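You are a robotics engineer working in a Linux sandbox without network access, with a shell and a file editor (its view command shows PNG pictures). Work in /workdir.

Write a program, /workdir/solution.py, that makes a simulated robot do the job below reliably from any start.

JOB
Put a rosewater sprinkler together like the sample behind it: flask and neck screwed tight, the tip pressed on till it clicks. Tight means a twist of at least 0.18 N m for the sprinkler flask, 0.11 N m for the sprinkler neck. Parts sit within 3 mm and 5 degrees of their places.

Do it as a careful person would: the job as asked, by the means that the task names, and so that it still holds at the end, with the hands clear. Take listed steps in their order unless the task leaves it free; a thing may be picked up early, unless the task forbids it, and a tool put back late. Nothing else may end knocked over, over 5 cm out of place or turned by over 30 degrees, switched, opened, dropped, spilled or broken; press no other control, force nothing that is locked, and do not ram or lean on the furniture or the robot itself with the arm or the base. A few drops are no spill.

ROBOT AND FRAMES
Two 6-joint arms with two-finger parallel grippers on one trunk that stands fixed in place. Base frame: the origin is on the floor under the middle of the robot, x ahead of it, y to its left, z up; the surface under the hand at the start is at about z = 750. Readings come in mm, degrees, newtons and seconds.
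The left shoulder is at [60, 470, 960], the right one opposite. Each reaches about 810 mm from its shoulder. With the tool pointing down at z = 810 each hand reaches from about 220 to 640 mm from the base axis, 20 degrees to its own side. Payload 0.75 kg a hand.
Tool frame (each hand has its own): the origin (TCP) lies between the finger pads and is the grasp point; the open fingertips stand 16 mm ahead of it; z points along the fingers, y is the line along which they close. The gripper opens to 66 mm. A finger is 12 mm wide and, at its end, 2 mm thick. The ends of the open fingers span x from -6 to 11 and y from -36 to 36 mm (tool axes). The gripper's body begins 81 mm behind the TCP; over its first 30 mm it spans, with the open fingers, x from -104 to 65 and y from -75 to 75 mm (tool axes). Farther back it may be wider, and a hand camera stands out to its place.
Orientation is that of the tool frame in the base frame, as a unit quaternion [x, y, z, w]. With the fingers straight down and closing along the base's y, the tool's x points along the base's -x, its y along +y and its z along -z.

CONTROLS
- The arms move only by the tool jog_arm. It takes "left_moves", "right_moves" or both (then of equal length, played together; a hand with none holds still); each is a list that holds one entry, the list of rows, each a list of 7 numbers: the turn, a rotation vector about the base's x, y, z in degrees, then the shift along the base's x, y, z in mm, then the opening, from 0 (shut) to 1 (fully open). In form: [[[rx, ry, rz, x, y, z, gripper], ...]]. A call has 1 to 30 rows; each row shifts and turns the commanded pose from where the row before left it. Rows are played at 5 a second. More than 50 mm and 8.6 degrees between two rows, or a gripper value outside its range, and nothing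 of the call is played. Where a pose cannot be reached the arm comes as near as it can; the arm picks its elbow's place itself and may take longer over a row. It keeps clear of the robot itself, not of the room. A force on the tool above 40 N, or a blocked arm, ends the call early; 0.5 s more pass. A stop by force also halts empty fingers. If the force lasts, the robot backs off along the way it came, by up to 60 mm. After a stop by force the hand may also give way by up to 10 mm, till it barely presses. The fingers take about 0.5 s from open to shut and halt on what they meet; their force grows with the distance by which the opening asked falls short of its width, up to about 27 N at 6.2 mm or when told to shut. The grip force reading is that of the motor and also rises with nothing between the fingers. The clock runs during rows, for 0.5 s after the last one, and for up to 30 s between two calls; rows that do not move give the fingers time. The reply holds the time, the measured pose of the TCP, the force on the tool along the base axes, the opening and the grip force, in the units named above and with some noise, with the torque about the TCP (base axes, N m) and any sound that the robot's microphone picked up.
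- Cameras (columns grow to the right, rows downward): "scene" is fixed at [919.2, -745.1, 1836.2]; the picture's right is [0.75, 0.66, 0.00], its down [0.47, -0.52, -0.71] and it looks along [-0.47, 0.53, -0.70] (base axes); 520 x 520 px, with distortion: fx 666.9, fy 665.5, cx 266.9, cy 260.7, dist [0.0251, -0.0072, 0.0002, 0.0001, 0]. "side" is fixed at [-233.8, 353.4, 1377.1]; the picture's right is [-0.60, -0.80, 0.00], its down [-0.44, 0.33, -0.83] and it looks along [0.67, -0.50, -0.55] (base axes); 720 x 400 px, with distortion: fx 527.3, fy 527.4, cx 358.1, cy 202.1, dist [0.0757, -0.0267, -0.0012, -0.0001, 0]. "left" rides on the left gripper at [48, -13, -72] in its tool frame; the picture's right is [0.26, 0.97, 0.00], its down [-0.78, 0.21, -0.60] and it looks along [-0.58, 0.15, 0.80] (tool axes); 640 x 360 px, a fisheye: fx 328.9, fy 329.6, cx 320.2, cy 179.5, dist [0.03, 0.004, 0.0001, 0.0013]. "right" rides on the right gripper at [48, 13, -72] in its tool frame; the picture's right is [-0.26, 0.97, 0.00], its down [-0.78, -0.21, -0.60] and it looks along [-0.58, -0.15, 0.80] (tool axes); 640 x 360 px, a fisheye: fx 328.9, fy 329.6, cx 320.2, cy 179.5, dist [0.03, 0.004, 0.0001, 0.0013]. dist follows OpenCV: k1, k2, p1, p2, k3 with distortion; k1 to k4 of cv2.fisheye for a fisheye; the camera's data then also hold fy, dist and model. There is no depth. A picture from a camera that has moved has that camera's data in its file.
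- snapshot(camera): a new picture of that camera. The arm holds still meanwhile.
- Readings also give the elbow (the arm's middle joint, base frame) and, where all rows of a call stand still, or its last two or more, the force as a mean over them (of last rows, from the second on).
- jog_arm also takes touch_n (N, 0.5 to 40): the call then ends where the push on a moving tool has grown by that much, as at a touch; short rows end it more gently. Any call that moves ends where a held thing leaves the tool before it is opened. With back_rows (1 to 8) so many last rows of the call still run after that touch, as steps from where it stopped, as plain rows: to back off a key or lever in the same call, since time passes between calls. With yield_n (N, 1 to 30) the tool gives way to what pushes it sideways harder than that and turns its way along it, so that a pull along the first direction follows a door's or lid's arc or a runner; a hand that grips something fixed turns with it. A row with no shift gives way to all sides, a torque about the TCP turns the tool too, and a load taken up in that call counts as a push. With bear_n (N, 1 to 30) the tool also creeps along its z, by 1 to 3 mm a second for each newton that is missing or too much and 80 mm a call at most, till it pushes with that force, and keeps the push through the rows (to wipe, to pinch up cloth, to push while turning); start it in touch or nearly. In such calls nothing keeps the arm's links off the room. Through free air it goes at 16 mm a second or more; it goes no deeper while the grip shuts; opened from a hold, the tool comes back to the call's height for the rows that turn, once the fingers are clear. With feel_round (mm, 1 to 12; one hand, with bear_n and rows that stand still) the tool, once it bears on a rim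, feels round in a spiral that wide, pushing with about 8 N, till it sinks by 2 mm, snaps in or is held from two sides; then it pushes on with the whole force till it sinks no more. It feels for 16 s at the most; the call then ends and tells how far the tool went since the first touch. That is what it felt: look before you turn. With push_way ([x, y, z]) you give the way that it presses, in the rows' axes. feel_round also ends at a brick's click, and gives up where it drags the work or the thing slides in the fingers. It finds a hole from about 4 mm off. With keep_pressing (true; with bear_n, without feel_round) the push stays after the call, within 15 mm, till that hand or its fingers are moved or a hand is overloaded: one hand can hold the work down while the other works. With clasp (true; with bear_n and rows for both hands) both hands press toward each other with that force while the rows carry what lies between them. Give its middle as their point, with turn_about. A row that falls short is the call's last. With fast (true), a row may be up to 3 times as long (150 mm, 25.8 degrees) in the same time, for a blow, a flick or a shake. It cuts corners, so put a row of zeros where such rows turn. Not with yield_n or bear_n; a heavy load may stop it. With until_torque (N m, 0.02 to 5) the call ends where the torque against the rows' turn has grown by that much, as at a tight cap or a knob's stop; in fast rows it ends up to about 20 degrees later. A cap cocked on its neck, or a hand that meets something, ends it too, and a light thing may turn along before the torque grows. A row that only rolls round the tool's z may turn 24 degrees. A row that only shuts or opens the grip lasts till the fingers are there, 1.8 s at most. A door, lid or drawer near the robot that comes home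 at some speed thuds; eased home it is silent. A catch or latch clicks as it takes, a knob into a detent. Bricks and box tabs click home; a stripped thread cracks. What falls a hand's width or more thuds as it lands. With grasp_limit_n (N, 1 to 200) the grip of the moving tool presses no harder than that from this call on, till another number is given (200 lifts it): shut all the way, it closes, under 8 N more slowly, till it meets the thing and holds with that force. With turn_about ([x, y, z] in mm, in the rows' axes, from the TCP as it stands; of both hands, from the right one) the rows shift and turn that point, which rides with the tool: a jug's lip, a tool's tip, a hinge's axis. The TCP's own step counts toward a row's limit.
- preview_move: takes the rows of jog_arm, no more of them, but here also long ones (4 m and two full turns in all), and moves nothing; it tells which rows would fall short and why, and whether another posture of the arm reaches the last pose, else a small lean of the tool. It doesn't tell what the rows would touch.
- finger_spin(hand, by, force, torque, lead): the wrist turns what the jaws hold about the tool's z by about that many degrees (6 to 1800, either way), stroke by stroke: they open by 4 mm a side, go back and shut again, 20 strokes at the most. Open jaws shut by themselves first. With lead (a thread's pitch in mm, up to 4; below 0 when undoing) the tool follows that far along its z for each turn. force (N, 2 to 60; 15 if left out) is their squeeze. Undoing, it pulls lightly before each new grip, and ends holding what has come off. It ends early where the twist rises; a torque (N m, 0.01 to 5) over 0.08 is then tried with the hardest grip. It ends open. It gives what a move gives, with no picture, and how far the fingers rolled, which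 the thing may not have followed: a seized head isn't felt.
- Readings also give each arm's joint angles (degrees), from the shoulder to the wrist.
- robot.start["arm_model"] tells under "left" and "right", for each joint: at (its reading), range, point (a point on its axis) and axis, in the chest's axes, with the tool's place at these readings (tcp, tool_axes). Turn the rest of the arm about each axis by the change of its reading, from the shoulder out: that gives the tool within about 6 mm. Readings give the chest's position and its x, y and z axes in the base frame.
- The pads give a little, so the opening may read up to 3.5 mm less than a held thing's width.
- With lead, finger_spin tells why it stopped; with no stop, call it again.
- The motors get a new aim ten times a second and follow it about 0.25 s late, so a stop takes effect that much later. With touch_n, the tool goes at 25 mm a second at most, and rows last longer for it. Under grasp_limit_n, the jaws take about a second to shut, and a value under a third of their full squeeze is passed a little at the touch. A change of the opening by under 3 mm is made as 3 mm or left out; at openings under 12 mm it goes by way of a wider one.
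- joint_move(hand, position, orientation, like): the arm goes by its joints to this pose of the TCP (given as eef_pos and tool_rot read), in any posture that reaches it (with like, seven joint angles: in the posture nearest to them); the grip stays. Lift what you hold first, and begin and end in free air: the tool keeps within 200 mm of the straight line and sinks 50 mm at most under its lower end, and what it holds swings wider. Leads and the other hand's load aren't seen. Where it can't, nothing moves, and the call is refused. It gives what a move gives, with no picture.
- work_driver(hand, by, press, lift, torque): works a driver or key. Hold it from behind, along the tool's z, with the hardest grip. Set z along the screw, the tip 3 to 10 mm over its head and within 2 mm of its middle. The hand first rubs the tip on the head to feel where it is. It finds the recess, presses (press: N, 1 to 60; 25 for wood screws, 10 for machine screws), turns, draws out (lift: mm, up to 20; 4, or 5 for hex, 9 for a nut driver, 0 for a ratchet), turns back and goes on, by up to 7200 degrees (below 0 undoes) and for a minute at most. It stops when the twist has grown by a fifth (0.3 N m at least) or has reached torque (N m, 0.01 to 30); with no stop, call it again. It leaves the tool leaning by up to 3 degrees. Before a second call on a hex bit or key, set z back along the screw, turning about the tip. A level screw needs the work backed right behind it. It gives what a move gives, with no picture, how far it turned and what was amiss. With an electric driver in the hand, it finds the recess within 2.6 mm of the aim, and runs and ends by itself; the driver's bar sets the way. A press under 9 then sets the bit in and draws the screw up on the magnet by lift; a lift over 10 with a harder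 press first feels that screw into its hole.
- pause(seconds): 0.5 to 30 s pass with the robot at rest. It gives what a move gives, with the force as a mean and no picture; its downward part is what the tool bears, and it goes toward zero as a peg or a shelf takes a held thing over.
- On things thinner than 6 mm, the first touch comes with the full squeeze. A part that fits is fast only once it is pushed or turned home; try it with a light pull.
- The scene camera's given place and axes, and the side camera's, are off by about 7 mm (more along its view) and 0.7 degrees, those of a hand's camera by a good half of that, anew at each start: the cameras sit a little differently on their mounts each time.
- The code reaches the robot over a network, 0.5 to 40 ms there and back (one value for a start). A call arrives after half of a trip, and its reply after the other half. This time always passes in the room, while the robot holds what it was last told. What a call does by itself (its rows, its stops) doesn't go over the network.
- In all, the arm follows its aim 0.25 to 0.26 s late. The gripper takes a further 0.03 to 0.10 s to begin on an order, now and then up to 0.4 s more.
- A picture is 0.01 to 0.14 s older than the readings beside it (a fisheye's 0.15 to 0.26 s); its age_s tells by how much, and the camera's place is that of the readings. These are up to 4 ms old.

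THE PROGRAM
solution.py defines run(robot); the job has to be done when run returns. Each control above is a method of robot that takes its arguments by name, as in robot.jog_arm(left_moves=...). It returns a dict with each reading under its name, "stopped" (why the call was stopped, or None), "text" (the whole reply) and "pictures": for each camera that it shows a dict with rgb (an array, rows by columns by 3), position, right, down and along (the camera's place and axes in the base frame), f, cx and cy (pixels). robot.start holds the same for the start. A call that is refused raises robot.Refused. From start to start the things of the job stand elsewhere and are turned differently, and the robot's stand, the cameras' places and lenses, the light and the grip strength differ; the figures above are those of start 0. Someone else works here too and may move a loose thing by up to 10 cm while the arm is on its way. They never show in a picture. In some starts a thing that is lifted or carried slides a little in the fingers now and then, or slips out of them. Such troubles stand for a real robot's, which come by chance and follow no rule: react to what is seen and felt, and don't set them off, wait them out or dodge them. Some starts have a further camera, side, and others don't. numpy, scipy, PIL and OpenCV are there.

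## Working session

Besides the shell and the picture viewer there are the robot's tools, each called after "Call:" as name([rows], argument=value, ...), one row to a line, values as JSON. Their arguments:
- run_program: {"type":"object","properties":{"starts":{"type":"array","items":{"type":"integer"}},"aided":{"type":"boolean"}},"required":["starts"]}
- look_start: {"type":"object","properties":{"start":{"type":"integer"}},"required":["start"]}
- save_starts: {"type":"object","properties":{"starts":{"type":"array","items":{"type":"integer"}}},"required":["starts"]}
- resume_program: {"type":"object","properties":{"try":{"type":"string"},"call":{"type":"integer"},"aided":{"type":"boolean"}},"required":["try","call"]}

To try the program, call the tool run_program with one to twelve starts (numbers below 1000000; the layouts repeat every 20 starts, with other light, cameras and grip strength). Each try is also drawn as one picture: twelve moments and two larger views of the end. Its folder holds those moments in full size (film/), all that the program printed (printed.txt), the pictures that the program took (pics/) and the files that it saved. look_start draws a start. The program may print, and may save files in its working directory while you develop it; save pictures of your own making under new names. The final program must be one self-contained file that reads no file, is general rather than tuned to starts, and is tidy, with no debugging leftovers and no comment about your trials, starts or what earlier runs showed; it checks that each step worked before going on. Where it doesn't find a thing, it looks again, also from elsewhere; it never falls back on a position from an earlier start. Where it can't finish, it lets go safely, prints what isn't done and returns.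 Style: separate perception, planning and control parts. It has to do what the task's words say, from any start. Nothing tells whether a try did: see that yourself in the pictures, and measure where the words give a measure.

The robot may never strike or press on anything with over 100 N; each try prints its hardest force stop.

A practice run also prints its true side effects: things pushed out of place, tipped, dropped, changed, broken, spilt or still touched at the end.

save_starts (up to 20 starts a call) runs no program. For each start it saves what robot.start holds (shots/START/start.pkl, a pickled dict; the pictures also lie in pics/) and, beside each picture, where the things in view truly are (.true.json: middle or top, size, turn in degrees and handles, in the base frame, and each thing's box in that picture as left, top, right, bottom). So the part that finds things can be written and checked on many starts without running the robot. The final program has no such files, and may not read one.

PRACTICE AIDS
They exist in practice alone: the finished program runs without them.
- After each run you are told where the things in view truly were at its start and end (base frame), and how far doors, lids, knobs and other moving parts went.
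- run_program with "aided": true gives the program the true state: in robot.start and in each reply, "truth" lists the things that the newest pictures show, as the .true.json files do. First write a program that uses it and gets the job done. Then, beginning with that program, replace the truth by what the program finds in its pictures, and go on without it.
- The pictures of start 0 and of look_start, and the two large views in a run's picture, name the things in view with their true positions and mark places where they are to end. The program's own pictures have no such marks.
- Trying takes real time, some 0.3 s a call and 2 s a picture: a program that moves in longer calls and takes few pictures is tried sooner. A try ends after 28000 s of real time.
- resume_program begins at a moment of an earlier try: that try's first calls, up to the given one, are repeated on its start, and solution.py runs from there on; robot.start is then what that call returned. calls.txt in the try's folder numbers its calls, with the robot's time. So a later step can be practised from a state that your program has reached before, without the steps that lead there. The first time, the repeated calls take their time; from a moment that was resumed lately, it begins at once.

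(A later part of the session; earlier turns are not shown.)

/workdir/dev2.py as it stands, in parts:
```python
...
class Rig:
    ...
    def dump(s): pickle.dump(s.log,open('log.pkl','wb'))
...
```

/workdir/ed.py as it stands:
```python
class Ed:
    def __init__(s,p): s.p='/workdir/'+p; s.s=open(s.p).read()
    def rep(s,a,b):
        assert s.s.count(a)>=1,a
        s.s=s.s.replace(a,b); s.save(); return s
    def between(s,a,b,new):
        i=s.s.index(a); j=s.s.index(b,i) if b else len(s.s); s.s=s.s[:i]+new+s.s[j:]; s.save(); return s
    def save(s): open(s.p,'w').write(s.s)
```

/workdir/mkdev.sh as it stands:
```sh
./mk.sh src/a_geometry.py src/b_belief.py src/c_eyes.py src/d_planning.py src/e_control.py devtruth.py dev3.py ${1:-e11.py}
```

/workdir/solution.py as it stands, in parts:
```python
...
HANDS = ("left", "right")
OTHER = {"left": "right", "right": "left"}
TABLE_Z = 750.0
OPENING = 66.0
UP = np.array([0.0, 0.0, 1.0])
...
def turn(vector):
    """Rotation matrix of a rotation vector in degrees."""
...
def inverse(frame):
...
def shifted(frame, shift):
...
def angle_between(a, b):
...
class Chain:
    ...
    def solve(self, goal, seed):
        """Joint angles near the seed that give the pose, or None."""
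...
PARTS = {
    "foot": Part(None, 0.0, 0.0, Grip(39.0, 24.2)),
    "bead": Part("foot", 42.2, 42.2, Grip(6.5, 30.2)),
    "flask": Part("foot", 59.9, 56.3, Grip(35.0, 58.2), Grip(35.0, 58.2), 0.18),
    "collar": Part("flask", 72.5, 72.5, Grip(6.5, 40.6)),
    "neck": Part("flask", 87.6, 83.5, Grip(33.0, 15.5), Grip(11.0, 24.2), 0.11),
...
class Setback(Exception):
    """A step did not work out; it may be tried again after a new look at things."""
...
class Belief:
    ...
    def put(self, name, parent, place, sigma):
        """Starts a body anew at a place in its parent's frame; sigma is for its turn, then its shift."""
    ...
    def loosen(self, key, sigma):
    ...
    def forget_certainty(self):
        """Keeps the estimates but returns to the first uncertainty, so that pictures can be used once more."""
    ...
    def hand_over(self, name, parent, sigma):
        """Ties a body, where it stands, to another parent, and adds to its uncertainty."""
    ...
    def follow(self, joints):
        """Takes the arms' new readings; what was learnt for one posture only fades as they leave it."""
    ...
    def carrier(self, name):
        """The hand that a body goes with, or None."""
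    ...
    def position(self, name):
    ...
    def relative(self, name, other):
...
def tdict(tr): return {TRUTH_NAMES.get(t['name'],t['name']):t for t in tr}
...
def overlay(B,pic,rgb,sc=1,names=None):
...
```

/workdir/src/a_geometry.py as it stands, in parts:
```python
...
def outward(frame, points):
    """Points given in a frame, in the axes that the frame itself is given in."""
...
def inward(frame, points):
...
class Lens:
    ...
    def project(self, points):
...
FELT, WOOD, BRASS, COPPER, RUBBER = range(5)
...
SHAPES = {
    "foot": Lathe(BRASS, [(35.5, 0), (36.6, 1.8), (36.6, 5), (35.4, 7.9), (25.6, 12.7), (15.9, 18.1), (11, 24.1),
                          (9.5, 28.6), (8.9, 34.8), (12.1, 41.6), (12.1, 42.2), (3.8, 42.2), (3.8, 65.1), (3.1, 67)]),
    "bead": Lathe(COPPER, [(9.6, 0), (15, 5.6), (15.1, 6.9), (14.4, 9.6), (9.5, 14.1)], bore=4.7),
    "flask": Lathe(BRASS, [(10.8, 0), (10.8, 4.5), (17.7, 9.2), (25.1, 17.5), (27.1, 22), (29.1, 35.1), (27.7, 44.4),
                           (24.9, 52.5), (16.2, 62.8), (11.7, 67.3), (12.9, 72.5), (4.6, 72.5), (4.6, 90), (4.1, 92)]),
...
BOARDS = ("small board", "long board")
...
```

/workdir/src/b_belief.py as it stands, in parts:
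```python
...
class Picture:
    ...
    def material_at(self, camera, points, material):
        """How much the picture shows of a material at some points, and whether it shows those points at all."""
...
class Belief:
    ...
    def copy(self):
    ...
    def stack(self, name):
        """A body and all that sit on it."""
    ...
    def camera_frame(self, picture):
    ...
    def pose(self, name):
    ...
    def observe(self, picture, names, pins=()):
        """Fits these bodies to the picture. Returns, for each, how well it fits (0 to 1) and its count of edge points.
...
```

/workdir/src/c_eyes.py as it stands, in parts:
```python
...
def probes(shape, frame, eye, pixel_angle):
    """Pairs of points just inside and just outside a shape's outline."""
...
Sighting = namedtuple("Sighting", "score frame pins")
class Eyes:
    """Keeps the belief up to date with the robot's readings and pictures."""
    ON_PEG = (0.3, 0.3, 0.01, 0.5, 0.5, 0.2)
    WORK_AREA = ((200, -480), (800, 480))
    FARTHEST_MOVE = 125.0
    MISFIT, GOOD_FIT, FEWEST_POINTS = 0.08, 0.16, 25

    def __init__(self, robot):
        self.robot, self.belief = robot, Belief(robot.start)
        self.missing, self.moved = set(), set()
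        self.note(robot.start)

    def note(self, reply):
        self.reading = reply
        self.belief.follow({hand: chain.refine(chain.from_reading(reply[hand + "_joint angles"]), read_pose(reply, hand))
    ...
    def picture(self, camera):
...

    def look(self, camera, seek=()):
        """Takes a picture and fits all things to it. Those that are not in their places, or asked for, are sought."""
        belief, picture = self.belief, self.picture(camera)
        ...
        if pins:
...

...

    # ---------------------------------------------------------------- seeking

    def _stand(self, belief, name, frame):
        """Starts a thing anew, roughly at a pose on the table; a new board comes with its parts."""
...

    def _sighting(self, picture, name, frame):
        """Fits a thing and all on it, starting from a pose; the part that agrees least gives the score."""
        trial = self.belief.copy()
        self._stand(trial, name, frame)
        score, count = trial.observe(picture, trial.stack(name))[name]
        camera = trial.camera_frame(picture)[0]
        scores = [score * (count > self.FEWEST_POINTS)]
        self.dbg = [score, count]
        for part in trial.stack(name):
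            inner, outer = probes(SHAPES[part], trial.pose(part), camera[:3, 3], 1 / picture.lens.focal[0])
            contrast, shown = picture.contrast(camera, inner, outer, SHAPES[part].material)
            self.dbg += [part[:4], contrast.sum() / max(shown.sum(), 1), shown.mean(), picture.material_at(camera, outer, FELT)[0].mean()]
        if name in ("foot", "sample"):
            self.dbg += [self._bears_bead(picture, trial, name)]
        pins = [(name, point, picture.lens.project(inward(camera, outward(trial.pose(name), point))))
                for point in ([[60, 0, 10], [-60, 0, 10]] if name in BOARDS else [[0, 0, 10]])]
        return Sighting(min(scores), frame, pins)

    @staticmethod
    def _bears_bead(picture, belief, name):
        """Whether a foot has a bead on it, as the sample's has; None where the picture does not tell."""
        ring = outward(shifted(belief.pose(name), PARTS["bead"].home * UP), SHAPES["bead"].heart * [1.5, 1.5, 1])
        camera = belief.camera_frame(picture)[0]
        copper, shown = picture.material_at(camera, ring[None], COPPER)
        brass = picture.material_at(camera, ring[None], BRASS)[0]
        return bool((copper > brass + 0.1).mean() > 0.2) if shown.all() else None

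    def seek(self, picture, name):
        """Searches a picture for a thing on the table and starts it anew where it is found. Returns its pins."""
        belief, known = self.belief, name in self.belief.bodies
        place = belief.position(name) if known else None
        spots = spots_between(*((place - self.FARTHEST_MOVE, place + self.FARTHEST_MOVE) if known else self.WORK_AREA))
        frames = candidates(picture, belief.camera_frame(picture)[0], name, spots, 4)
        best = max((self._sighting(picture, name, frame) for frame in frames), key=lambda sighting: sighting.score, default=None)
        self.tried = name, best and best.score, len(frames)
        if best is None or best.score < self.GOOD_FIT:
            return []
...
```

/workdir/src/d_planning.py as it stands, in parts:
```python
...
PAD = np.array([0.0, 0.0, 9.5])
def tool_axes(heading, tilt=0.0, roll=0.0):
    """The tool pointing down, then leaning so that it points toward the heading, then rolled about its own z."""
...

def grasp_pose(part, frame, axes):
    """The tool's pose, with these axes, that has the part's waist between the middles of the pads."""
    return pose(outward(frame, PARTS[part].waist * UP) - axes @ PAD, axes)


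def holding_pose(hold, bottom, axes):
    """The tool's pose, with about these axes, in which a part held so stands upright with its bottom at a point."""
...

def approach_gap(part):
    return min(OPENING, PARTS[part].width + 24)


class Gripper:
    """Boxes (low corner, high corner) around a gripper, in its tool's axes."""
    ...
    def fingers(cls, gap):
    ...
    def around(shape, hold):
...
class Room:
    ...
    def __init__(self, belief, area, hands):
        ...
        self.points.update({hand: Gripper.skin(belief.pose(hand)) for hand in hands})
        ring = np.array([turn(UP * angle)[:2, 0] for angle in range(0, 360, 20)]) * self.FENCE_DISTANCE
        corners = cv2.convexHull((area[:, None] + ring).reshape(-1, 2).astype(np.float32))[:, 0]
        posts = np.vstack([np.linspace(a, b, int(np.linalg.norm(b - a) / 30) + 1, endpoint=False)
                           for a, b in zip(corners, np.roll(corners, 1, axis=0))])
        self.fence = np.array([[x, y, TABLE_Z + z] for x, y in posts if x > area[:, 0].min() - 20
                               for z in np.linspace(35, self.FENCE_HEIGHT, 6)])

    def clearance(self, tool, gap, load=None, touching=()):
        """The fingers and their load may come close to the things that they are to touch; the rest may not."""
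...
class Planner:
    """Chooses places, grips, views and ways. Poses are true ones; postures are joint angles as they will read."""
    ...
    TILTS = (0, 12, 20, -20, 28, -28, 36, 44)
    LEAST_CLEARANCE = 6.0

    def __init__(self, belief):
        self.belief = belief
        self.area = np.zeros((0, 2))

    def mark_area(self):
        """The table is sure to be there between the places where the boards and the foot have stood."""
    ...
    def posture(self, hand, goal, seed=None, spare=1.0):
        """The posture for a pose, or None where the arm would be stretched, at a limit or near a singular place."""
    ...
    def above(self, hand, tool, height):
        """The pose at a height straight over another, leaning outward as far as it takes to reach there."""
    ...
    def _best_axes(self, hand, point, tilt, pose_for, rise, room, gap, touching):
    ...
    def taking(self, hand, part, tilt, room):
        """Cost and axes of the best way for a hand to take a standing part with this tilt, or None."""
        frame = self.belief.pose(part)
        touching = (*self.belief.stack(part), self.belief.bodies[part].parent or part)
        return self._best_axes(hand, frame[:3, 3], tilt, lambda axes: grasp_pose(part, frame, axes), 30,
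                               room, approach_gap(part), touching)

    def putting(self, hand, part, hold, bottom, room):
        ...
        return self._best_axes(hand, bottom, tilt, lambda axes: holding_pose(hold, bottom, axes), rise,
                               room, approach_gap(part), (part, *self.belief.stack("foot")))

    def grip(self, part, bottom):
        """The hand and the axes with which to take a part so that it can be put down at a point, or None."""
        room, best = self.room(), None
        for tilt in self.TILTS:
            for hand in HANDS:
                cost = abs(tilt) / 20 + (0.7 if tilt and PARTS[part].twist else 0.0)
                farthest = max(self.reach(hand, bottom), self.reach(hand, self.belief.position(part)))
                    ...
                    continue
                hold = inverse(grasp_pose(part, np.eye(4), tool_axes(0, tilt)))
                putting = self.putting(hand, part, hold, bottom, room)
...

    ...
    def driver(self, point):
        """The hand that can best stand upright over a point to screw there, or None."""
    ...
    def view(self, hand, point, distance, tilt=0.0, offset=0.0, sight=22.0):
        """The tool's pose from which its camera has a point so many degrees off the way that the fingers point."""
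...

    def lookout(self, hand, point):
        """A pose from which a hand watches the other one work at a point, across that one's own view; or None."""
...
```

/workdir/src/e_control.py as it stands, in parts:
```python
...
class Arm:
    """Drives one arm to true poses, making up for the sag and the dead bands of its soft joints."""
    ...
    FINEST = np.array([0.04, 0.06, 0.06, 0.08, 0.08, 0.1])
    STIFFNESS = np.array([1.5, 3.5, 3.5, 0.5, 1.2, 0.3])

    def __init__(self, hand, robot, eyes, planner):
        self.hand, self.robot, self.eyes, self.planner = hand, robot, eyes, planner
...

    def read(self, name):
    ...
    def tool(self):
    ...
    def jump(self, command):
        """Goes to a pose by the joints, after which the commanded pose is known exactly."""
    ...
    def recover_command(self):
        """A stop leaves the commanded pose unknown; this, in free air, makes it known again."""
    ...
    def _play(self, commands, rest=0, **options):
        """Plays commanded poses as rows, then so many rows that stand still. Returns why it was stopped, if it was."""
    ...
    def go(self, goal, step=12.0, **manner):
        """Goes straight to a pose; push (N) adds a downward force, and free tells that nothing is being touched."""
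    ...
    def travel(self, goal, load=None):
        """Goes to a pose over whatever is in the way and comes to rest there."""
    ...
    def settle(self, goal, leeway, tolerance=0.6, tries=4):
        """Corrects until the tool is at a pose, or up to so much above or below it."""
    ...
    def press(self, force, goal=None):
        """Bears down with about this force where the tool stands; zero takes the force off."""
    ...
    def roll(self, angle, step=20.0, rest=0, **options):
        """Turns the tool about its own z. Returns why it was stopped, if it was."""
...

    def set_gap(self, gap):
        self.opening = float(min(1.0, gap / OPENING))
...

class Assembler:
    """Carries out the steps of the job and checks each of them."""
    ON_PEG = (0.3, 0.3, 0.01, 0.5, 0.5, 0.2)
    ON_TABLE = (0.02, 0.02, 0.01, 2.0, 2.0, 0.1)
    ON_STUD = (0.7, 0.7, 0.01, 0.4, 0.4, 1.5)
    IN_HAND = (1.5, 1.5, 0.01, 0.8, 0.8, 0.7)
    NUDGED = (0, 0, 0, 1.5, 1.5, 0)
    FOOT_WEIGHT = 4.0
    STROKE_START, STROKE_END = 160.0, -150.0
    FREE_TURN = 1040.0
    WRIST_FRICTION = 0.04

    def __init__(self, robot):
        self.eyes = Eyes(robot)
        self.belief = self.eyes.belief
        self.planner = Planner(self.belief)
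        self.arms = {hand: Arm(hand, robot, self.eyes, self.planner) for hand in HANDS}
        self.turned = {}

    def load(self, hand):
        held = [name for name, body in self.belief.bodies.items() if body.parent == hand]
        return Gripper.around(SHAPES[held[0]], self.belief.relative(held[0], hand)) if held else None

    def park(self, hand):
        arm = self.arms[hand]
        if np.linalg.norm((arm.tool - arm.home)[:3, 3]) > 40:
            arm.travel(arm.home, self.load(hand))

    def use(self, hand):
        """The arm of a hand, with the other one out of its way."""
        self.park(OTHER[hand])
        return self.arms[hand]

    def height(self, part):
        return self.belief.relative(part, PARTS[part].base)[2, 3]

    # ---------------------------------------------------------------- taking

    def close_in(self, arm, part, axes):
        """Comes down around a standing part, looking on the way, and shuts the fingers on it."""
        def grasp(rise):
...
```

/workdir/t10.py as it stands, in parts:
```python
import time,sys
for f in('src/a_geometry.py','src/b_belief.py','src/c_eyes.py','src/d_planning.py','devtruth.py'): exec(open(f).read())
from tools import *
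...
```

```bash
cd /workdir && python - <<'E'
from ed import Ed
e=Ed('src/c_eyes.py')
e.between('    def _sighting(','    @staticmethod\n    def _bears_bead','''    def _sighting(self, picture, name, frame):
        """Fits a thing and all on it, starting from a pose; the part that stands out least gives the score."""
        trial = self.belief.copy()
        self._stand(trial, name, frame)
        fit, count = trial.observe(picture, trial.stack(name))[name]
        camera = trial.camera_frame(picture)[0]
        score = min(self._prominence(picture, trial, part) for part in trial.stack(name) if part != "collar" or part == name)
        if fit < self.GOOD_FIT or count < self.FEWEST_POINTS or not self._plausible(picture, trial, name):
            score = 0.0
        pins = [(name, point, picture.lens.project(inward(camera, outward(trial.pose(name), point))))
                for point in ([[60, 0, 10], [-60, 0, 10]] if name in BOARDS else [[0, 0, 10]])]
        return Sighting(score, frame, pins)

    @staticmethod
    def _prominence(picture, belief, name):
        """How clearly a body's material ends at its outline, from 0 to 1; 0 where too little of it is in view."""
        camera, shape = belief.camera_frame(picture)[0], SHAPES[name]
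        inner, outer = probes(shape, belief.pose(name), camera[:3, 3], 1 / picture.lens.focal[0])
        contrast, shown = picture.contrast(camera, inner, outer, shape.material)
        return contrast.sum() / max(shown.sum(), 0.75 * len(shown))

    def _plausible(self, picture, belief, name):
        """A foot stands on the bare table, and the sample's is the one that has a bead on it from the start."""
        if name not in ("foot", "sample"):
            return True
        camera, frame = belief.camera_frame(picture)[0], belief.pose(name)
        outer = probes(SHAPES["foot"], frame, camera[:3, 3], 1 / picture.lens.focal[0])[1]
        if picture.material_at(camera, outer[None], FELT)[0].mean() > 0.1 and name not in self.belief.bodies:
            return False
        return "bead" in belief.stack(name) or self._bears_bead(picture, belief, name) == (name == "sample")

''')
e.rep('best.score < self.GOOD_FIT','best.score < self.PROMINENT').rep('MISFIT, GOOD_FIT, FEWEST_POINTS = 0.08, 0.16, 25','MISFIT, GOOD_FIT, FEWEST_POINTS = 0.08, 0.16, 25\n    PROMINENT = 0.33')
E
export OMP_NUM_THREADS=1; (python t10.py $(seq 100 109) > /tmp/a.txt 2>&1 &); python t10.py $(seq 110 119) > /tmp/b.txt 2>&1; sleep 5; cat /tmp/a.txt /tmp/b.txt
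```

```text
100 11s set() flas [-0.  2.] coll [-1.  1.] neck [-2. -1.] tip [-1. -1.] foot [-0. -1.] samp [ 1. -0.]
101 14s set() flas [-1.  2.] coll [-1.  2.] neck [-0. -1.] tip [-1. -1.] foot [-1. -0.] samp [1. 2.]
102 10s set() flas [8. 4.] coll [8. 4.] neck [9. 2.] tip [9. 2.] foot [8. 3.] samp [8. 4.]
103 9s set() flas [ 2. -4.] coll [ 1. -3.] neck [-3. -7.] tip [-2. -5.] foot [-0. -6.] samp [ 2. -8.]
104 15s set() flas [-6.  3.] coll [-4.  3.] neck [-1.  1.] tip [-2.  1.] foot [-4.  3.] samp [-3.  4.]
105 12s set() flas [ 9. -4.] coll [ 8. -4.] neck [ 6. -6.] tip [ 6. -5.] foot [ 7. -4.] samp [ 8. -6.]
106 13s set() flas [ 4. -2.] coll [ 3. -1.] neck [ 0. -4.] tip [ 1. -3.] foot [ 2. -3.] samp [ 5. -6.]
107 10s set() flas [-3.  2.] coll [-3.  1.] neck [-2. -0.] tip [-3. -0.] foot [-2. -0.] samp [-2.  1.]
108 11s set() flas [0. 3.] coll [1. 3.] neck [2. 1.] tip [2. 2.] foot [2. 2.] samp [3. 4.]
109 17s set() flas [3. 1.] coll [3. 0.] neck [ 3. -1.] tip [ 3. -1.] foot [ 3. -0.] samp [4. 0.]
110 14s set() flas [4. 1.] coll [5. 0.] neck [ 5. -2.] tip [ 5. -1.] foot [ 5. -1.] samp [6. 1.]
111 13s set() flas [ 1. -2.] coll [ 1. -2.] neck [-1. -3.] tip [-0. -3.] foot [ 0. -3.] samp [ 2. -3.]
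112 17s set() flas [ 1. -0.] coll [ 1. -0.] neck [ 3. -2.] tip [ 2. -1.] foot [ 2. -1.] samp [5. 2.]
113 14s set() flas [-7.  6.] coll [-5.  6.] neck [3. 4.] tip [1. 5.] foot [-2.  5.] samp [-4. 10.]
114 13s set() flas [2. 3.] coll [3. 3.] neck [2. 2.] tip [2. 2.] foot [3. 2.] samp [3. 2.]
115 13s set() flas [-6.  4.] coll [-5.  4.] neck [-3.  2.] tip [-4.  3.] foot [-4.  4.] samp [-3.  5.]
116 12s set() flas [ 8. -2.] coll [ 9. -2.] neck [ 7. -4.] tip [ 7. -3.] foot [ 7. -3.] samp [10. -3.]
117 13s set() flas [-1.  2.] coll [0. 2.] neck [3. 1.] tip [2. 1.] foot [1. 2.] samp [1. 4.]
118 9s set() flas [ 2. -2.] coll [ 2. -3.] neck [ 1. -5.] tip [ 1. -4.] foot [ 2. -4.] samp [ 4. -4.]
119 13s {'foot'} flas [5. 7.] coll [6. 7.] neck [7. 5.] tip [6. 6.] foot [-21. -11.] samp [6. 9.]
```

```bash
cd /workdir && export OMP_NUM_THREADS=1; python t10.py 119 -v
```

```text
  l  [smal 0.65/4+] [long 0.49/4+] [foot 0.00/4] [samp 0.56/4+] | smal:0.43 coll:0.10 flas:0.35 long:0.38 neck:0.41 bead:0.60 tip:0.37 samp:0.33 fing:0.62 5.2s
  l  [foot 0.72/4+] | smal:0.43 coll:0.08 flas:0.39 long:0.37 neck:0.40 bead:0.64 tip:0.39 samp:0.36 foot:0.36 fing:0.57 1.0s
  l  | smal:0.45 coll:0.10 flas:0.35 long:0.46 samp:0.30 foot:0.37 fing:0.62 0.3s
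  l  | smal:0.54 coll:0.15 flas:0.35 long:0.48 samp:0.35 foot:0.30 fing:0.56 0.3s
  r  | long:0.34 neck:0.06 bead:0.00 fing:0.62 0.3s
  r  [foot 0.58/1+] | long:0.22 neck:0.03 bead:0.01 tip:0.04 foot:0.24 fing:0.63 0.6s
  r  [smal 0.00/4] [long 0.00/4] [samp 0.00/2] [foot 0.33/2+] | smal:0.01 coll:0.01 flas:0.06 long:0.00 neck:0.05 bead:0.00 tip:0.03 samp:0.06 foot:0.18 fing:0.59 3.0s
  r  | long:0.27 neck:0.04 bead:0.00 tip:0.02 foot:0.09 fing:0.63 0.3s
119 13s {'foot'} flas [5. 7.] coll [6. 7.] neck [7. 5.] tip [6. 6.] foot [-21. -11.] samp [6. 9.]
```

View /workdir/v/a.png

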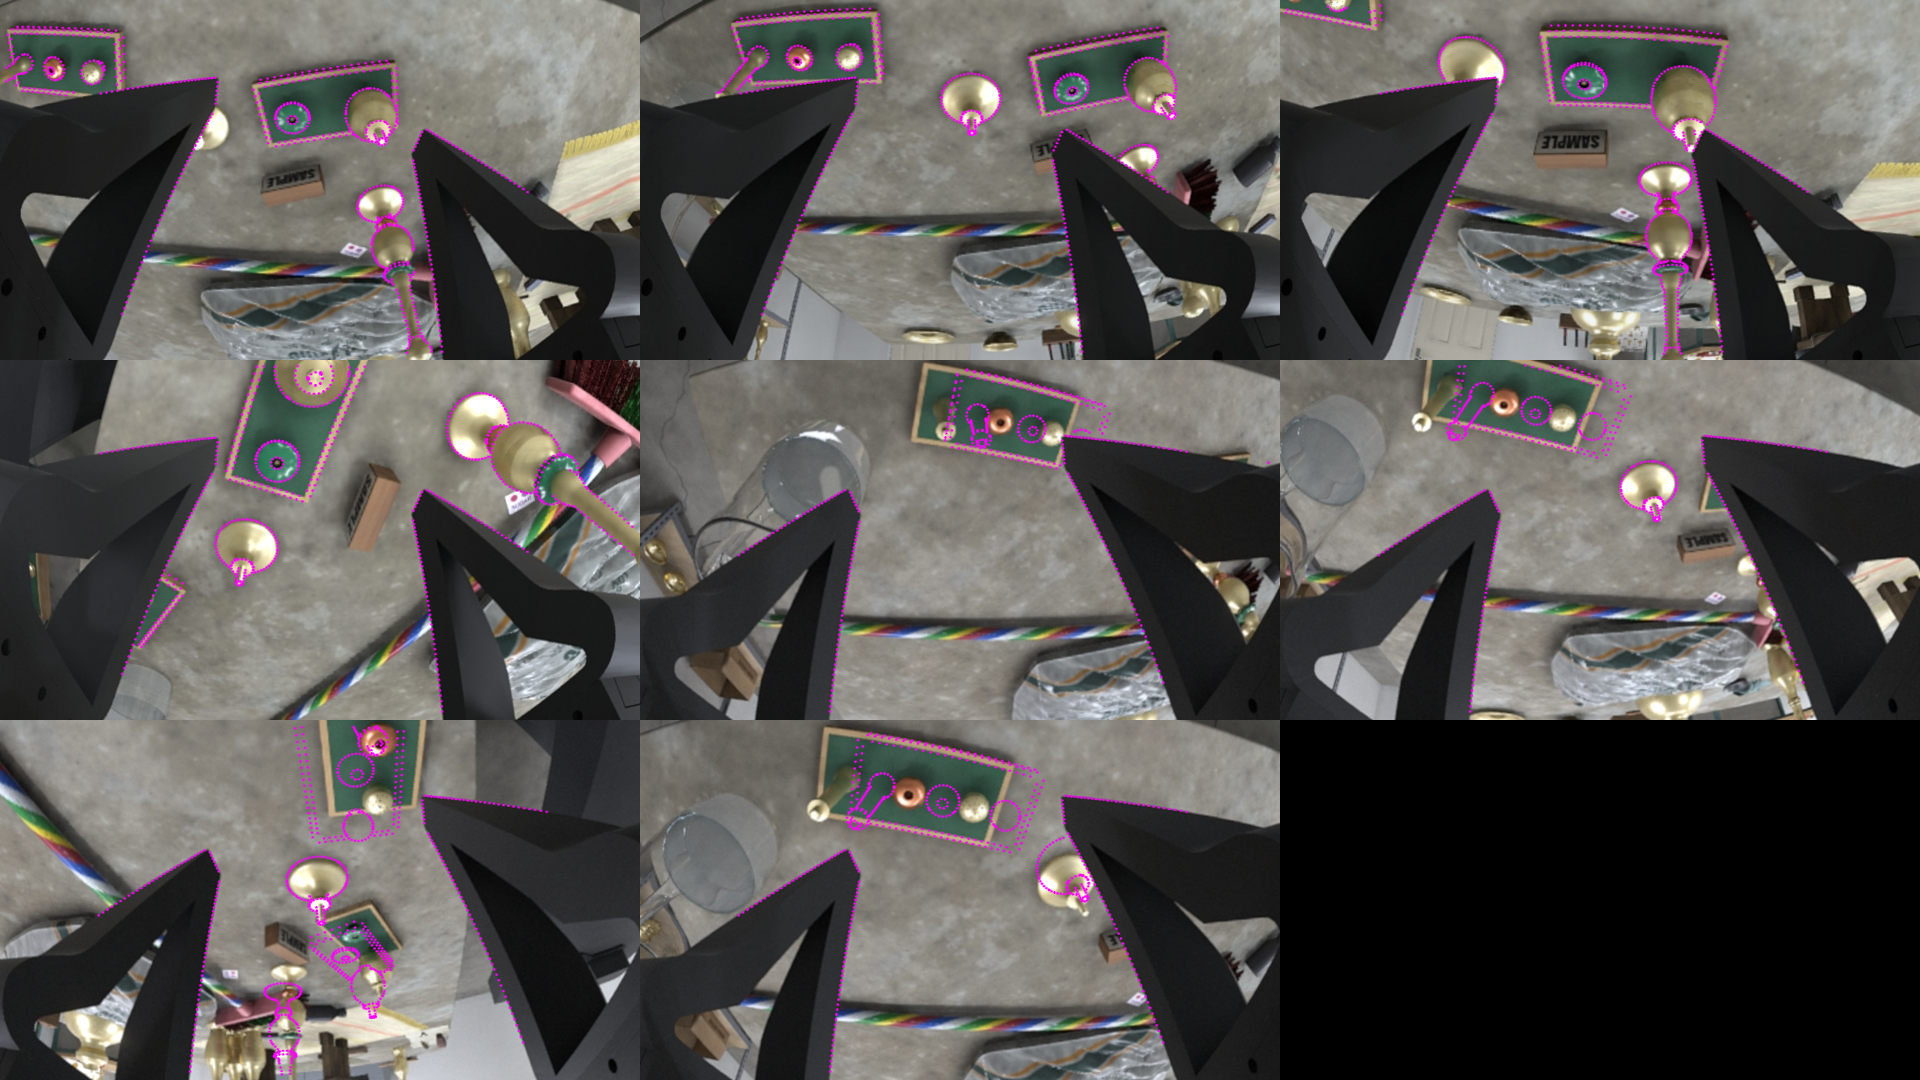

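```bash
cd /workdir && python - <<'E'
from ed import Ed
e=Ed('src/c_eyes.py')
e.between('    def look(self','    # ---------------------------------------------------------------- seeking','''    def look(self, camera):
        """Takes a picture and fits all things to it. Those that are missing or not in their places are sought."""
        belief, picture = self.belief, self.picture(camera)
        trial = belief.copy()
        self.fits = trial.observe(picture, list(belief.bodies))
        self.missing -= {name for name, (fit, count) in self.fits.items() if fit > self.GOOD_FIT and count > self.FEWEST_POINTS}
        wanted = [name for name in SHAPES if name in self.missing or self._doubtful(name)]
        found = {name: self.seek(picture, name) for name in wanted}
        self.missing -= {name for name in wanted if found[name]}
        if wanted:
            gone = [part for name in wanted if not found[name] and self.misfits(name) for part in belief.stack(name)]
            self.fits.update(belief.observe(picture, [name for name in belief.bodies if name not in gone], sum(found.values(), [])))
        else:
            belief.mean, belief.covariance = trial.mean, trial.covariance
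        return picture

    def misfits(self, name):
        """Whether the last picture should have shown a thing and did not. The collar is too like the felt to tell."""
        fit, count = self.fits.get(name, (0.0, 0))
        return name != "collar" and count >= self.FEWEST_POINTS and fit < self.MISFIT

    def _doubtful(self, name):
        body = self.belief.bodies.get(name)
        return body is not None and body.parent is None and any(map(self.misfits, self.belief.stack(name)))

    def refit(self, pictures):
        """Uses pictures once more, now that everything in them is roughly known."""
        belief, joints = self.belief, dict(self.belief.joints)
        belief.forget_certainty()
        for picture in pictures:
            belief.follow(picture.joints)
            belief.observe(picture, list(belief.bodies))
        belief.follow(joints)

''')
e.rep('self.missing, self.moved = set(), set()','self.fits, self.missing, self.moved = {}, {*BOARDS, "foot", "sample"}, set()')
e.rep("        self.tried = name, best and best.score, len(frames)\n","")

e=Ed('src/d_planning.py')
e.rep('''def grasp_pose(part, frame, axes):
    """The tool's pose, with these axes, that has the part's waist between the middles of the pads."""
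    return pose(outward(frame, PARTS[part].waist * UP) - axes @ PAD, axes)''','''def grasp_pose(grip, frame, axes):
    """The tool's pose, with these axes, for a grip on a part that has this frame."""
    return pose(outward(frame, grip.height * UP) - axes @ PAD, axes)''')
e.rep('''def approach_gap(part):
    return min(OPENING, PARTS[part].width + 24)''','''def approach_gap(grip):
    return min(OPENING, grip.width + 24)''')
e.rep('''        ring = np.array([turn(UP * angle)[:2, 0] for angle in range(0, 360, 20)]) * self.FENCE_DISTANCE
''','''        self.fence = self._fence(area) if len(area) else []

    def _fence(self, area):
        ring = np.array([turn(UP * angle)[:2, 0] for angle in range(0, 360, 20)]) * self.FENCE_DISTANCE
''')
e.rep('''        self.fence = np.array([[x, y, TABLE_Z + z] for x, y in posts if x > area[:, 0].min() - 20
                               for z in np.linspace(35, self.FENCE_HEIGHT, 6)])''','''        return np.array([[x, y, TABLE_Z + z] for x, y in posts if x > area[:, 0].min() - 20
                         for z in np.linspace(35, self.FENCE_HEIGHT, 6)])''')
e.rep('''        frame = self.belief.pose(part)
        touching = (*self.belief.stack(part), self.belief.bodies[part].parent or part)
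        return self._best_axes(hand, frame[:3, 3], tilt, lambda axes: grasp_pose(part, frame, axes), 30,
                               room, approach_gap(part), touching)''','''        frame, grip = self.belief.pose(part), PARTS[part].carry
        touching = (*self.belief.stack(part), self.belief.bodies[part].parent or part)
        return self._best_axes(hand, frame[:3, 3], tilt, lambda axes: grasp_pose(grip, frame, axes), 30,
                               room, approach_gap(grip), touching)''')
e.rep('room, approach_gap(part), (part, *self.belief.stack("foot")))','room, approach_gap(PARTS[part].carry), (part, *self.belief.stack("foot")))')
e.rep('''    def grip(self, part, bottom):
        """The hand and the axes with which to take a part so that it can be put down at a point, or None."""''','''    def grip(self, part, bottom, hands=HANDS):
        """The cost, hand and axes with which to take a part so that it can be put down at a point, or None."""''')
e.rep('''            for hand in HANDS:
                cost = abs(tilt)''','''            for hand in hands:
                cost = abs(tilt)''')
e.rep('inverse(grasp_pose(part, np.eye(4), tool_axes(0, tilt)))','inverse(grasp_pose(PARTS[part].carry, np.eye(4), tool_axes(0, tilt)))')
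e.rep('''    def lookout(self''','''    def overviews(self, hand):
        """Poses high over the table from which a hand sees its side of it, the most telling ones first."""
        side = 1 if hand == "left" else -1
        views = [self.view(hand, np.array([x, y * side, TABLE_Z]), 400, tilt, offset * side) for x, y, tilt, offset in self.OVERVIEWS]
        return [view for view in views if self.posture(hand, view) is not None]

    def close_views(self, hand, point):
        """Poses from which a hand sees a point from nearer, from unlike sides."""
        room = self.room(OTHER[hand])
        views = [self.view(hand, point, distance, tilt, offset) for distance, tilt, offset in self.CLOSE_VIEWS]
        return [view for view in views if self.posture(hand, view) is not None and room.clearance(view, OPENING) > 30]

    def lookout(self''')
e.rep('''    LEAST_CLEARANCE = 6.0
''','''    LEAST_CLEARANCE = 6.0
    OVERVIEWS = ((400, 150, 0, 30), (420, 0, 10, 30), (380, 290, 0, 15), (540, 120, 20, 20), (300, 60, 0, 30))
    CLOSE_VIEWS = ((320, 15, 35), (290, 0, -35), (260, 25, 0))
''')

e=Ed('src/e_control.py')
e.rep('''    def set_gap(self''','''    def twist(self, readings):
        """The mean twist that the tool exerts about its z, less the wrist's own friction."""
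        torques = [self.read("torque")]
        while len(torques) < readings:
            self._play([], rest=1)
            torques.append(self.read("torque"))
        return -np.mean(torques, axis=0) @ self.tool[:3, 2] - self.WRIST_FRICTION

    def set_gap(self''')
e.rep('''0.5, 1.2, 0.3])
''','''0.5, 1.2, 0.3])
    WRIST_FRICTION = 0.04
''')
e.between('class Assembler:',None,'''class Assembler:
    """Carries out the steps of the job and checks each of them."""
    ON_TABLE = (0.02, 0.02, 0.01, 2.0, 2.0, 0.1)
    ON_STUD = (0.7, 0.7, 0.01, 0.4, 0.4, 1.5)
    IN_HAND = (1.5, 1.5, 0.01, 0.8, 0.8, 0.7)
    NUDGED = (0, 0, 0, 1.5, 1.5, 0)
    FOOT_WEIGHT = 4.0
    STROKE_START, STROKE_END = 160.0, -150.0
    FREE_TURN = 1050.0
    MOST_SETBACKS = 10

    def __init__(self, robot):
        self.eyes = Eyes(robot)
        self.belief = self.eyes.belief
        self.planner = Planner(self.belief)
        self.arms = {hand: Arm(hand, robot, self.eyes, self.planner) for hand in HANDS}
        self.to_do = list(PARTS)[1:]
        self.turned = {}

    def held(self, hand):
        return next((name for name, body in self.belief.bodies.items() if body.parent == hand), None)

    def load(self, hand):
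        part = self.held(hand)
        return Gripper.around(SHAPES[part], self.belief.relative(part, hand)) if part else None

    def park(self, hand):
        arm = self.arms[hand]
        if np.linalg.norm((arm.tool - arm.home)[:3, 3]) > 40:
            arm.travel(arm.home, self.load(hand))

    def use(self, hand):
        """The arm of a hand, with the other one out of its way."""
        self.park(OTHER[hand])
        return self.arms[hand]

    def height(self, part):
        return self.belief.relative(part, PARTS[part].base)[2, 3]

    def top(self, name):
        return max(outward(self.belief.pose(upper), SHAPES[upper].skin)[:, 2].max() for upper in self.belief.stack(name))

    # ---------------------------------------------------------------- looking

    def see(self, cameras, *needed):
        """Looks through these cameras and makes sure that the needed things are still where they were."""
        eyes = self.eyes
        for camera in cameras:
            eyes.moved.clear()
            eyes.look(camera)
            for name in needed:
                if any(name in self.belief.stack(mover) for mover in eyes.moved):
                    raise Setback(f"the {name} has been moved")
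                if eyes.misfits(name):
                    raise Setback(f"the {name} is not where it was")

    def survey(self):
        """Finds the things from above, then learns the errors of both arms and cameras from nearer views."""
        eyes, belief, pictures = self.eyes, self.belief, []
        for views in (slice(2), slice(2, None)):
            for hand in HANDS:
                for view in self.planner.overviews(hand)[views]:
                    if views.stop or eyes.missing - {"sample"}:
                        self.use(hand).travel(view, self.load(hand))
                        pictures.append(eyes.look(hand))
        if eyes.missing - {"sample"}:
            raise Setback("not found: " + ", ".join(eyes.missing))
        self.planner.mark_area()
        for hand, board in zip(HANDS[::-1], BOARDS[::-1]):
            arm = self.use(hand)
            for view in self.planner.close_views(hand, (2 * belief.position(board) + belief.position("foot")) / 3):
                arm.travel(view, self.load(hand))
                pictures.append(eyes.look(hand))
        if not eyes.moved:
            eyes.refit(pictures)

    # ---------------------------------------------------------------- taking

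    def check_grip(self, arm, part, grip=None):
        if not -4.5 < arm.read("finger_gap") - (grip or PARTS[part].carry).width < 1.5:
            raise Setback(f"the {part} is not in the {arm.hand} hand")

    def hover(self, arm, part, grip, axes):
        """Goes with open fingers to just over a part, stopping to look before it sinks among its neighbours."""
        def over(height):
            return self.planner.above(arm.hand, grasp_pose(grip, self.belief.pose(part), axes), height)
        arm.set_gap(approach_gap(grip))
        lowest = max(self.top(part) + 35, grasp_pose(grip, self.belief.pose(part), axes)[2, 3] + 45)
        highest = max(lowest, self.top(self.belief.bodies[part].parent or part) + 35)
        arm.travel(over(highest))
        self.see([arm.hand], part)
        for height in np.linspace(highest, lowest, round((highest - lowest) / 30) + 1)[1:]:
            arm.go(over(height), rest=2)
            self.see([arm.hand], part)

    def close_in(self, arm, part, grip, axes):
        """Comes down around a standing part, looking on the way, and shuts the fingers on it."""
        def grasp(rise):
            return shifted(grasp_pose(grip, self.belief.pose(part), axes), rise * UP)
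        for rise in (22, 7):
            arm.go(grasp(rise), rest=2)
            self.see([arm.hand], part)
        arm.settle(grasp(0), 1.2)
        arm.set_gap(0)
        self.check_grip(arm, part, grip)

    def grasp(self, part, bottom):
        """Shuts a free hand on a part in a way that lets it bring the part to a point. Returns the arm."""
        choice = self.planner.grip(part, bottom, [hand for hand in HANDS if not self.held(hand)])
        if choice is None:
            raise Setback(f"no grip for the {part} is in reach")
        _, hand, axes = choice
        arm = self.use(hand)
        self.hover(arm, part, PARTS[part].carry, axes)
        self.close_in(arm, part, PARTS[part].carry, axes)
        return arm

    def take(self, part):
        arm = self.grasp(part, outward(self.belief.pose(PARTS[part].base), PARTS[part].loose * UP))
        self.belief.hand_over(part, arm.hand, self.IN_HAND)
        self.see([arm.hand])
        start = arm.tool
        arm.go(shifted(start, 20 * UP), step=3, free=False)
        arm.go(shifted(start, 34 * UP), step=5, rest=2)
        self.check_grip(arm, part)
        self.belief.loosen(part, self.IN_HAND)
        self.see([arm.hand], part)

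    # ---------------------------------------------------------------- putting

    def putting_axes(self, arm, part, hold, bottom):
        putting = self.planner.putting(arm.hand, part, hold, bottom, self.planner.room())
        if putting is None:
            raise Setback(f"the {part} cannot be put down as it is held")
        return putting[1]

    def rise(self, arm):
        """Goes straight up until the fingers and their load are over what stands beneath them."""
        belief, start, load = self.belief, arm.tool, self.load(arm.hand)
        boxes = Gripper.fingers(arm.read("finger_gap")) if load is None else np.concatenate([Gripper.fingers(0), load])
        tops = [self.top(name) for name in PARTS if name in belief.bodies and belief.carrier(name) is None
                and np.linalg.norm((belief.position(name) - start[:3, 3])[:2]) < 45]
        climb = max(tops, default=TABLE_Z) + 10 - Gripper.lowest(boxes, start)
        if climb > 0:
            arm.go(shifted(start, min(climb, 12 if load is None else 30) * UP), step=6, free=False)
            arm.go(self.planner.above(arm.hand, arm.tool, start[2, 3] + max(climb, 15)), rest=2)

    def let_go(self, arm):
        arm.press(0)
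        arm.set_gap(arm.read("finger_gap") + 26)
        self.rise(arm)

    def move_foot(self, site):
        """Slides the foot, by the top part that holds it, over the table: it is too heavy to be lifted at arm's length."""
        belief = self.belief
        handle = [name for name in belief.stack("foot") if name not in ("collar", "tip")][-1]
        bottom = site + belief.position(handle) - belief.position("foot")
        arm = self.grasp(handle, bottom)
        hold = belief.relative(handle, arm.hand)
        axes = self.putting_axes(arm, handle, hold, bottom)
        belief.hand_over("foot", arm.hand, self.IN_HAND)
        try:
            arm.go(holding_pose(hold, bottom, axes), step=5, push=-self.FOOT_WEIGHT, free=False, rest=1)
            self.trace(arm, "foot")
            self.check_grip(arm, handle)
            arm.go(holding_pose(hold, bottom - UP, axes), step=2, free=False, rest=1)
        finally:
            belief.put("foot", None, pose([*belief.position("foot")[:2], TABLE_Z]), self.ON_TABLE)
        self.let_go(arm)
        self.see([arm.hand], "foot")

    def site_foot(self):
        """Brings the foot to where the hands can work on it. Once it bears parts, it is moved only if it has to be."""
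        place, sites = self.belief.position("foot"), self.planner.sites()
        if self.planner.driver(place) and (len(self.belief.stack("foot")) > 1 or not len(sites)):
            return
        if not len(sites):
            raise Setback("there is no room in reach for the foot")
        if np.linalg.norm(sites[0] - place) > 10:
            self.move_foot(sites[0])

    def watch(self, arm, point):
        """Brings the other hand to where it sees a point from the side. Returns the cameras that see the point."""
        other = self.arms[OTHER[arm.hand]]
        lookout = self.planner.lookout(other.hand, point)
        if lookout is None:
            return [arm.hand]
        other.travel(lookout)
        return [arm.hand, other.hand]

    def put_on(self, arm, part):
        """Lowers a held part over the stud of its base until it rests. Returns the cameras that see it there."""
        belief, base, rest = self.belief, PARTS[part].base, PARTS[part].loose
        entry = SHAPES[base].height
        axes = self.putting_axes(arm, part, belief.relative(part, arm.hand), belief.position(base) + rest * UP)

        def over(height):
            return holding_pose(belief.relative(part, arm.hand), outward(belief.pose(base), height * UP), axes)

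        def look(loosen=True):
            self.check_grip(arm, part)
            if loosen:
                belief.loosen(part, self.IN_HAND)
                belief.loosen("foot", self.NUDGED)
            self.see(cameras, part, "foot")
            self.trace(arm, part)

        self.park(OTHER[arm.hand])
        arm.travel(self.planner.above(arm.hand, over(entry), over(entry + 30)[2, 3]), self.load(arm.hand))
        cameras = self.watch(arm, outward(belief.pose(base), entry * UP))
        look()
        for _ in range(6):
            arm.go(over(entry + 14), step=5, rest=2)
            look(loosen=False)
            arm.go(over(entry + 7), step=2, rest=2)
            look(loosen=False)
            arm.settle(over(entry + 3.5), 2.2)
            arm.go(over(entry - 4), step=1.5, free=False, rest=1)
            self.trace(arm, part)
            for push in (0, 1.5, 3):
                if self.height(part) > rest + 0.5 and (push < 2 or self.height(part) < entry - 3):
                    deepest = rest - 1 if self.height(part) < entry - 3 else self.height(part) - 3
                    arm.go(over(deepest), step=2, push=push, free=False, rest=1)
                    self.trace(arm, part)
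            look()
            if self.height(part) < rest + 1.5:
                self.seat(part, rest)
                return cameras
            arm.go(shifted(arm.tool, (entry + 16 - self.height(part)) * UP), step=3, free=False, rest=2)
            look()
        raise Setback(f"the {part} does not go onto the {base}")

    def seat(self, part, height):
        self.belief.put(part, PARTS[part].base, pose(height * UP), self.ON_STUD)
        self.belief.loosen("foot", self.NUDGED)

    # ---------------------------------------------------------------- screwing

    def screw(self, part, holder):
        """Turns a part that rests on its thread until it is tight, taking hold anew for each stroke of the wrist."""
        belief, grip = self.belief, PARTS[part].drive
        self.turned.setdefault(part, 0.0)
        if holder and holder.hand == self.planner.driver(belief.position("foot")) and angle_between(holder.tool[:3, 2], -UP) < 2.5:
            self.spin(holder, part)
        if holder:
            self.let_go(holder)
            self.see([holder.hand], part)
        self.site_foot()
        arm = self.use(self.planner.driver(belief.position("foot")))
        heading = self.planner.heading(arm.hand, belief.position("foot"))
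        if arm is not holder:
            self.hover(arm, part, grip, tool_axes(heading))
        arm.set_gap(approach_gap(grip))
        for _ in range(8):
            arm.go(shifted(grasp_pose(grip, belief.pose(part), tool_axes(heading + arm.joints[5])), 26 * UP))
            arm.recover_command()
            arm.roll(arm.joints[5] - self.STROKE_START)
            self.close_in(arm, part, grip, tool_axes(heading + self.STROKE_START))
            if self.spin(arm, part) and self.tighten(arm, part):
                self.let_go(arm)
                self.seat(part, PARTS[part].home)
                self.see([arm.hand], part)
                return
            arm.press(0)
            arm.set_gap(approach_gap(grip))
            arm.go(shifted(arm.tool, 10 * UP), step=6, free=False)
        raise Setback(f"the {part} does not get tight")

    def spin(self, arm, part):
        """Turns a gripped part quickly along the free length of its thread. Returns whether the wrist can go on to tighten."""
        start, loose, home = arm.joints[5], PARTS[part].loose, PARTS[part].home
        angle, stopped = min(start - self.STROKE_END, self.FREE_TURN - self.turned[part]), None
        if angle > 10:
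            arm.press(6)
            stopped = arm.roll(angle, until_torque=0.1)
            self.turned[part] = self.FREE_TURN if stopped else self.turned[part] + angle
            self.trace(arm, part, self.turned[part])
        self.seat(part, loose + (home - loose) * self.turned[part] / self.FREE_TURN)
        return not stopped and arm.joints[5] > self.STROKE_END + 80

    def tighten(self, arm, part):
        """Turns a gripped part in small steps while the twist rises. Returns whether it is well over what is needed."""
        needed, twist, strained = PARTS[part].twist, 0.0, 0.0
        arm.press(8)
        while arm.joints[5] > self.STROKE_END and strained < 40:
            step = 8.0 if twist < 0.4 * needed else 3.0
            if arm.roll(step, rest=2):
                return False
            self.check_grip(arm, part, PARTS[part].drive)
            twist = arm.twist(4 if arm.twist(1) > 0.5 * needed else 1)
            self.trace(arm, part, 'twist %.3f' % twist)
            if twist > 1.3 * needed + 0.03:
                return True
            strained += step * (twist > 0.5 * needed)
        return arm.twist(8) > needed + 0.03

    # ---------------------------------------------------------------- pressing

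    def press_home(self, part, holder):
        """Pushes a part down, harder and harder, until it clicks."""
        arm = holder or self.grasp(part, self.belief.position(part))
        start, clicked = arm.tool, False
        for force in (6, 9, 11, 13, 15, 17):
            arm.press(force, pose([*start[:2, 3], arm.tool[2, 3]], start[:3, :3]))
            self.trace(arm, part, force)
            clicked = "click" in self.eyes.reading["text"]
            if clicked:
                self.seat(part, PARTS[part].home)
                break
        self.let_go(arm)
        if not clicked:
            raise Setback(f"the {part} does not click")

    # ---------------------------------------------------------------- the whole

    def fit(self, part):
        """Brings a part from wherever it is to its place and fastens it."""
        belief, holder, cameras = self.belief, None, []
        if part not in belief.stack("foot"):
            self.site_foot()
            if not belief.carrier(part):
                self.take(part)
            holder = self.arms[belief.carrier(part)]
            cameras = self.put_on(holder, part)
        if PARTS[part].twist:
            self.screw(part, holder)
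        elif PARTS[part].home < PARTS[part].loose:
            self.press_home(part, holder)
            self.see(cameras, part)
        elif holder:
            self.let_go(holder)
            self.see(cameras, part)
        self.trace(self.arms["left"], part, "FITTED")

    def withdraw(self):
        """Gets both hands clear of the work; what one of them carries stays in it."""
        for arm in self.arms.values():
            if self.held(arm.hand):
                self.rise(arm)
            else:
                self.let_go(arm)
        for hand in sorted(HANDS, key=lambda hand: -self.arms[hand].tool[2, 3]):
            self.park(hand)

    def assemble(self):
        for arm in self.arms.values():
            arm.jump(arm.home)
        for attempt in range(self.MOST_SETBACKS):
            try:
                if attempt:
                    self.withdraw()
                self.survey()
                while self.to_do:
                    self.fit(self.to_do[0])
                    self.to_do.pop(0)
                self.withdraw()
                return
            except Setback as setback:
                print(f"Setback: {setback}.")

    def trace(self, *args):
        pass
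''')
E
cat > dev3.py <<'E'

import pickle,time,traceback,sys
LOG=open('dev.txt','w'); print0=print
def print(*a,**k): print0(*a,**k,file=LOG,flush=True); str(a[0]).startswith(('Set','!!','Not')) and print0(*a)
class Spy:
    """robot proxy that logs calls"""
    def __init__(s,robot): s.r=robot; s.start=robot.start; s.Refused=robot.Refused; s.log=[('start',{},robot.start)]; s.T=tdict(robot.start.get('truth',[])); s.rgb=None; s.A=None
    def __getattr__(s,name):
        def f(**k):
            r=getattr(s.r,name)(**k); s.log.append((name,k,{a:b for a,b in r.items() if a!='pictures'})); N=tdict(r.get('truth',[]))
            E=s.A.eyes.reading if name=='snapshot' else r
            for n,t in N.items():
                if n in s.T and np.linalg.norm(np.subtract(t['centre'],s.T[n]['centre']))>4 and not s.A.belief.carrier(n):
                    d=[np.subtract(E[h+'_eef_pos'],s.T[n]['centre']).round() for h in HANDS]
                    print('   MOVED #%d'%(len(s.log)-1),n,s.T[n]['centre'],t['centre'],t['yaw']-s.T[n]['yaw'],t['tilt'],'hand',min(d,key=np.linalg.norm))
            s.T.update(N)
            if name=='snapshot': s.rgb=r['pictures'][k['camera']]['rgb']
            else:
                x=' | '.join(l for l in r['text'].split('\n') if not l.startswith(('left_','right_','clock','chest','left joints','right joints','stops so')))
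                if x: print('   !#%d'%(len(s.log)-1),x[:260])
            return r
        return f
NPIC=[0]
def spy_on(robot):
    R=Spy(robot); look0=Eyes.look; seek0=Eyes.seek
    def seek(s,p,n):
        r=seek0(s,p,n); s.txt+=' [%s%s]'%(n[:4],'+' if r else '-'); return r
    def look(s,c):
        s.txt=''; pic=look0(s,c); NPIC[0]+=1; B=s.belief; held=[n for n,b in B.bodies.items() if b.parent==c]
        print('  look',NPIC[0],'#%d'%(len(R.log)-1),c[0],' '.join('%s:%.2f'%(k[:4],v[0]) for k,v in s.fits.items() if v[1]>20),s.txt,*['hold %s %s'%(B.relative(n,c)[:3,3],B.relative(n,c)[:2,2]*57.3) for n in held])
        cv2.imwrite('o%02d.jpg'%NPIC[0],overlay(B,pic,R.rgb)[...,::-1]); return pic
    Eyes.look=look; Eyes.seek=seek
    def trace(s,arm,part,*x):
        B=s.belief; rel=B.relative(part,PARTS[part].base) if part!='foot' else B.pose(part); t=R.T.get(part); f=R.T.get('foot')
        print('    ',part,'#%d'%(len(R.log)-1),'rel',rel[:3,3],'tilt %.1f'%angle_between(rel[:3,2],UP),'z %.1f roll %.1f lag %.1f'%(arm.tool[2,3],arm.joints[5],arm.chain.solve(arm.command,arm.joints)[5]-arm.joints[5]),'F',arm.read('force'),'Tz',arm.read('torque')[2],'gap',arm.read('finger_gap'),*x,'' if t is None else 'T y%d t%d z%d fy%d'%(t['yaw'],t['tilt'],t['foot_top_z'][0],f['yaw']))
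    Assembler.trace=trace
    for nm in('survey','take','move_foot','put_on','screw','press_home','withdraw'):
        def wrap(nm,f):
            def g(s,*a): print('==',nm,*[getattr(x,'hand',x) for x in a],'#%d'%(len(R.log)-1)); return f(s,*a)
            return g
        setattr(Assembler,nm,wrap(nm,getattr(Assembler,nm)))
    return R
E
cat > e11.py <<'E'
def run(robot):
    R=spy_on(robot); A=R.A=Assembler(R); t=time.time()
    try: A.MOST_SETBACKS=4; A.assemble(); print('!! left:',A.to_do,'%.0fs'%(time.time()-t))
    except Exception: print('!!',traceback.format_exc())
    finally: pickle.dump(R.log,open('log.pkl','wb'))
E
./mkdev.sh; python -c "import ast;ast.parse(open('solution.py').read())"; grep -n "heard" runs/028_start2/printed.txt; python -m pyflakes solution.py 2>&1 | head
```

```text
254:   !#495 heard: snap
python3.13: No module named pyflakes
```

```bash
cd /workdir && python - <<'E'
import pickle
L=pickle.load(open('runs/028_start2/log.pkl','rb'))
r=L[495][2]; print([k for k in r]); print(r['text'])
E
sed -i 's/clicked = "click" in self.eyes.reading\["text"\]/clicked = any(sound in self.eyes.reading["text"] for sound in ("snap", "click"))/' src/e_control.py; ./mkdev.sh
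```

```text
['stopped', 'text', 'clock', 'left_eef_pos', 'left_tool_rot', 'left_force', 'left_torque', 'left_finger_gap', 'left_finger_force', 'left_joint angles', 'left_elbow', 'right_eef_pos', 'right_tool_rot', 'right_force', 'right_torque', 'right_finger_gap', 'right_finger_force', 'right_joint angles', 'right_elbow', "right joints allow a turn about the tool's z of", 'chest position', 'chest axes', 'heard', 'truth']
clock: 758.2
left_eef_pos: [215.9, 239.5, 1058.1]
left_tool_rot: [0.436, 0.852, -0.164, 0.238]
left_force: [1.7, -2.3, 0.6]
left_torque: [0.11, -0.01, 0.01]
left_finger_gap: 39.2
left_finger_force: 0.1
left_joint angles: [52.3, -36.6, 0.0, 128.8, 6.3, 54.7, -4.1]
left_elbow: [-20.0, 574.2, 1235.8]
right_eef_pos: [315.7, 53.1, 999.3]
right_tool_rot: [-0.533, 0.834, 0.065, 0.127]
right_force: [-1.1, -3.0, 13.7]
right_torque: [0.24, -0.1, -0.05]
right_finger_gap: 26.2
right_finger_force: 24.7
right_joint angles: [64.4, 36.7, 0.0, 48.2, -1.3, 78.7, -0.8]
right_elbow: [158.0, -265.1, 1165.1]
right joints allow a turn about the tool's z of: [170.0, -170.0]
chest position: [-0.3, -0.2, 959.9]
chest axes: [[1.0, 0.0, 0.0001], [0.0, 1.0, 0.0], [-0.0001, 0.0, 1.0]]
heard: snap
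```

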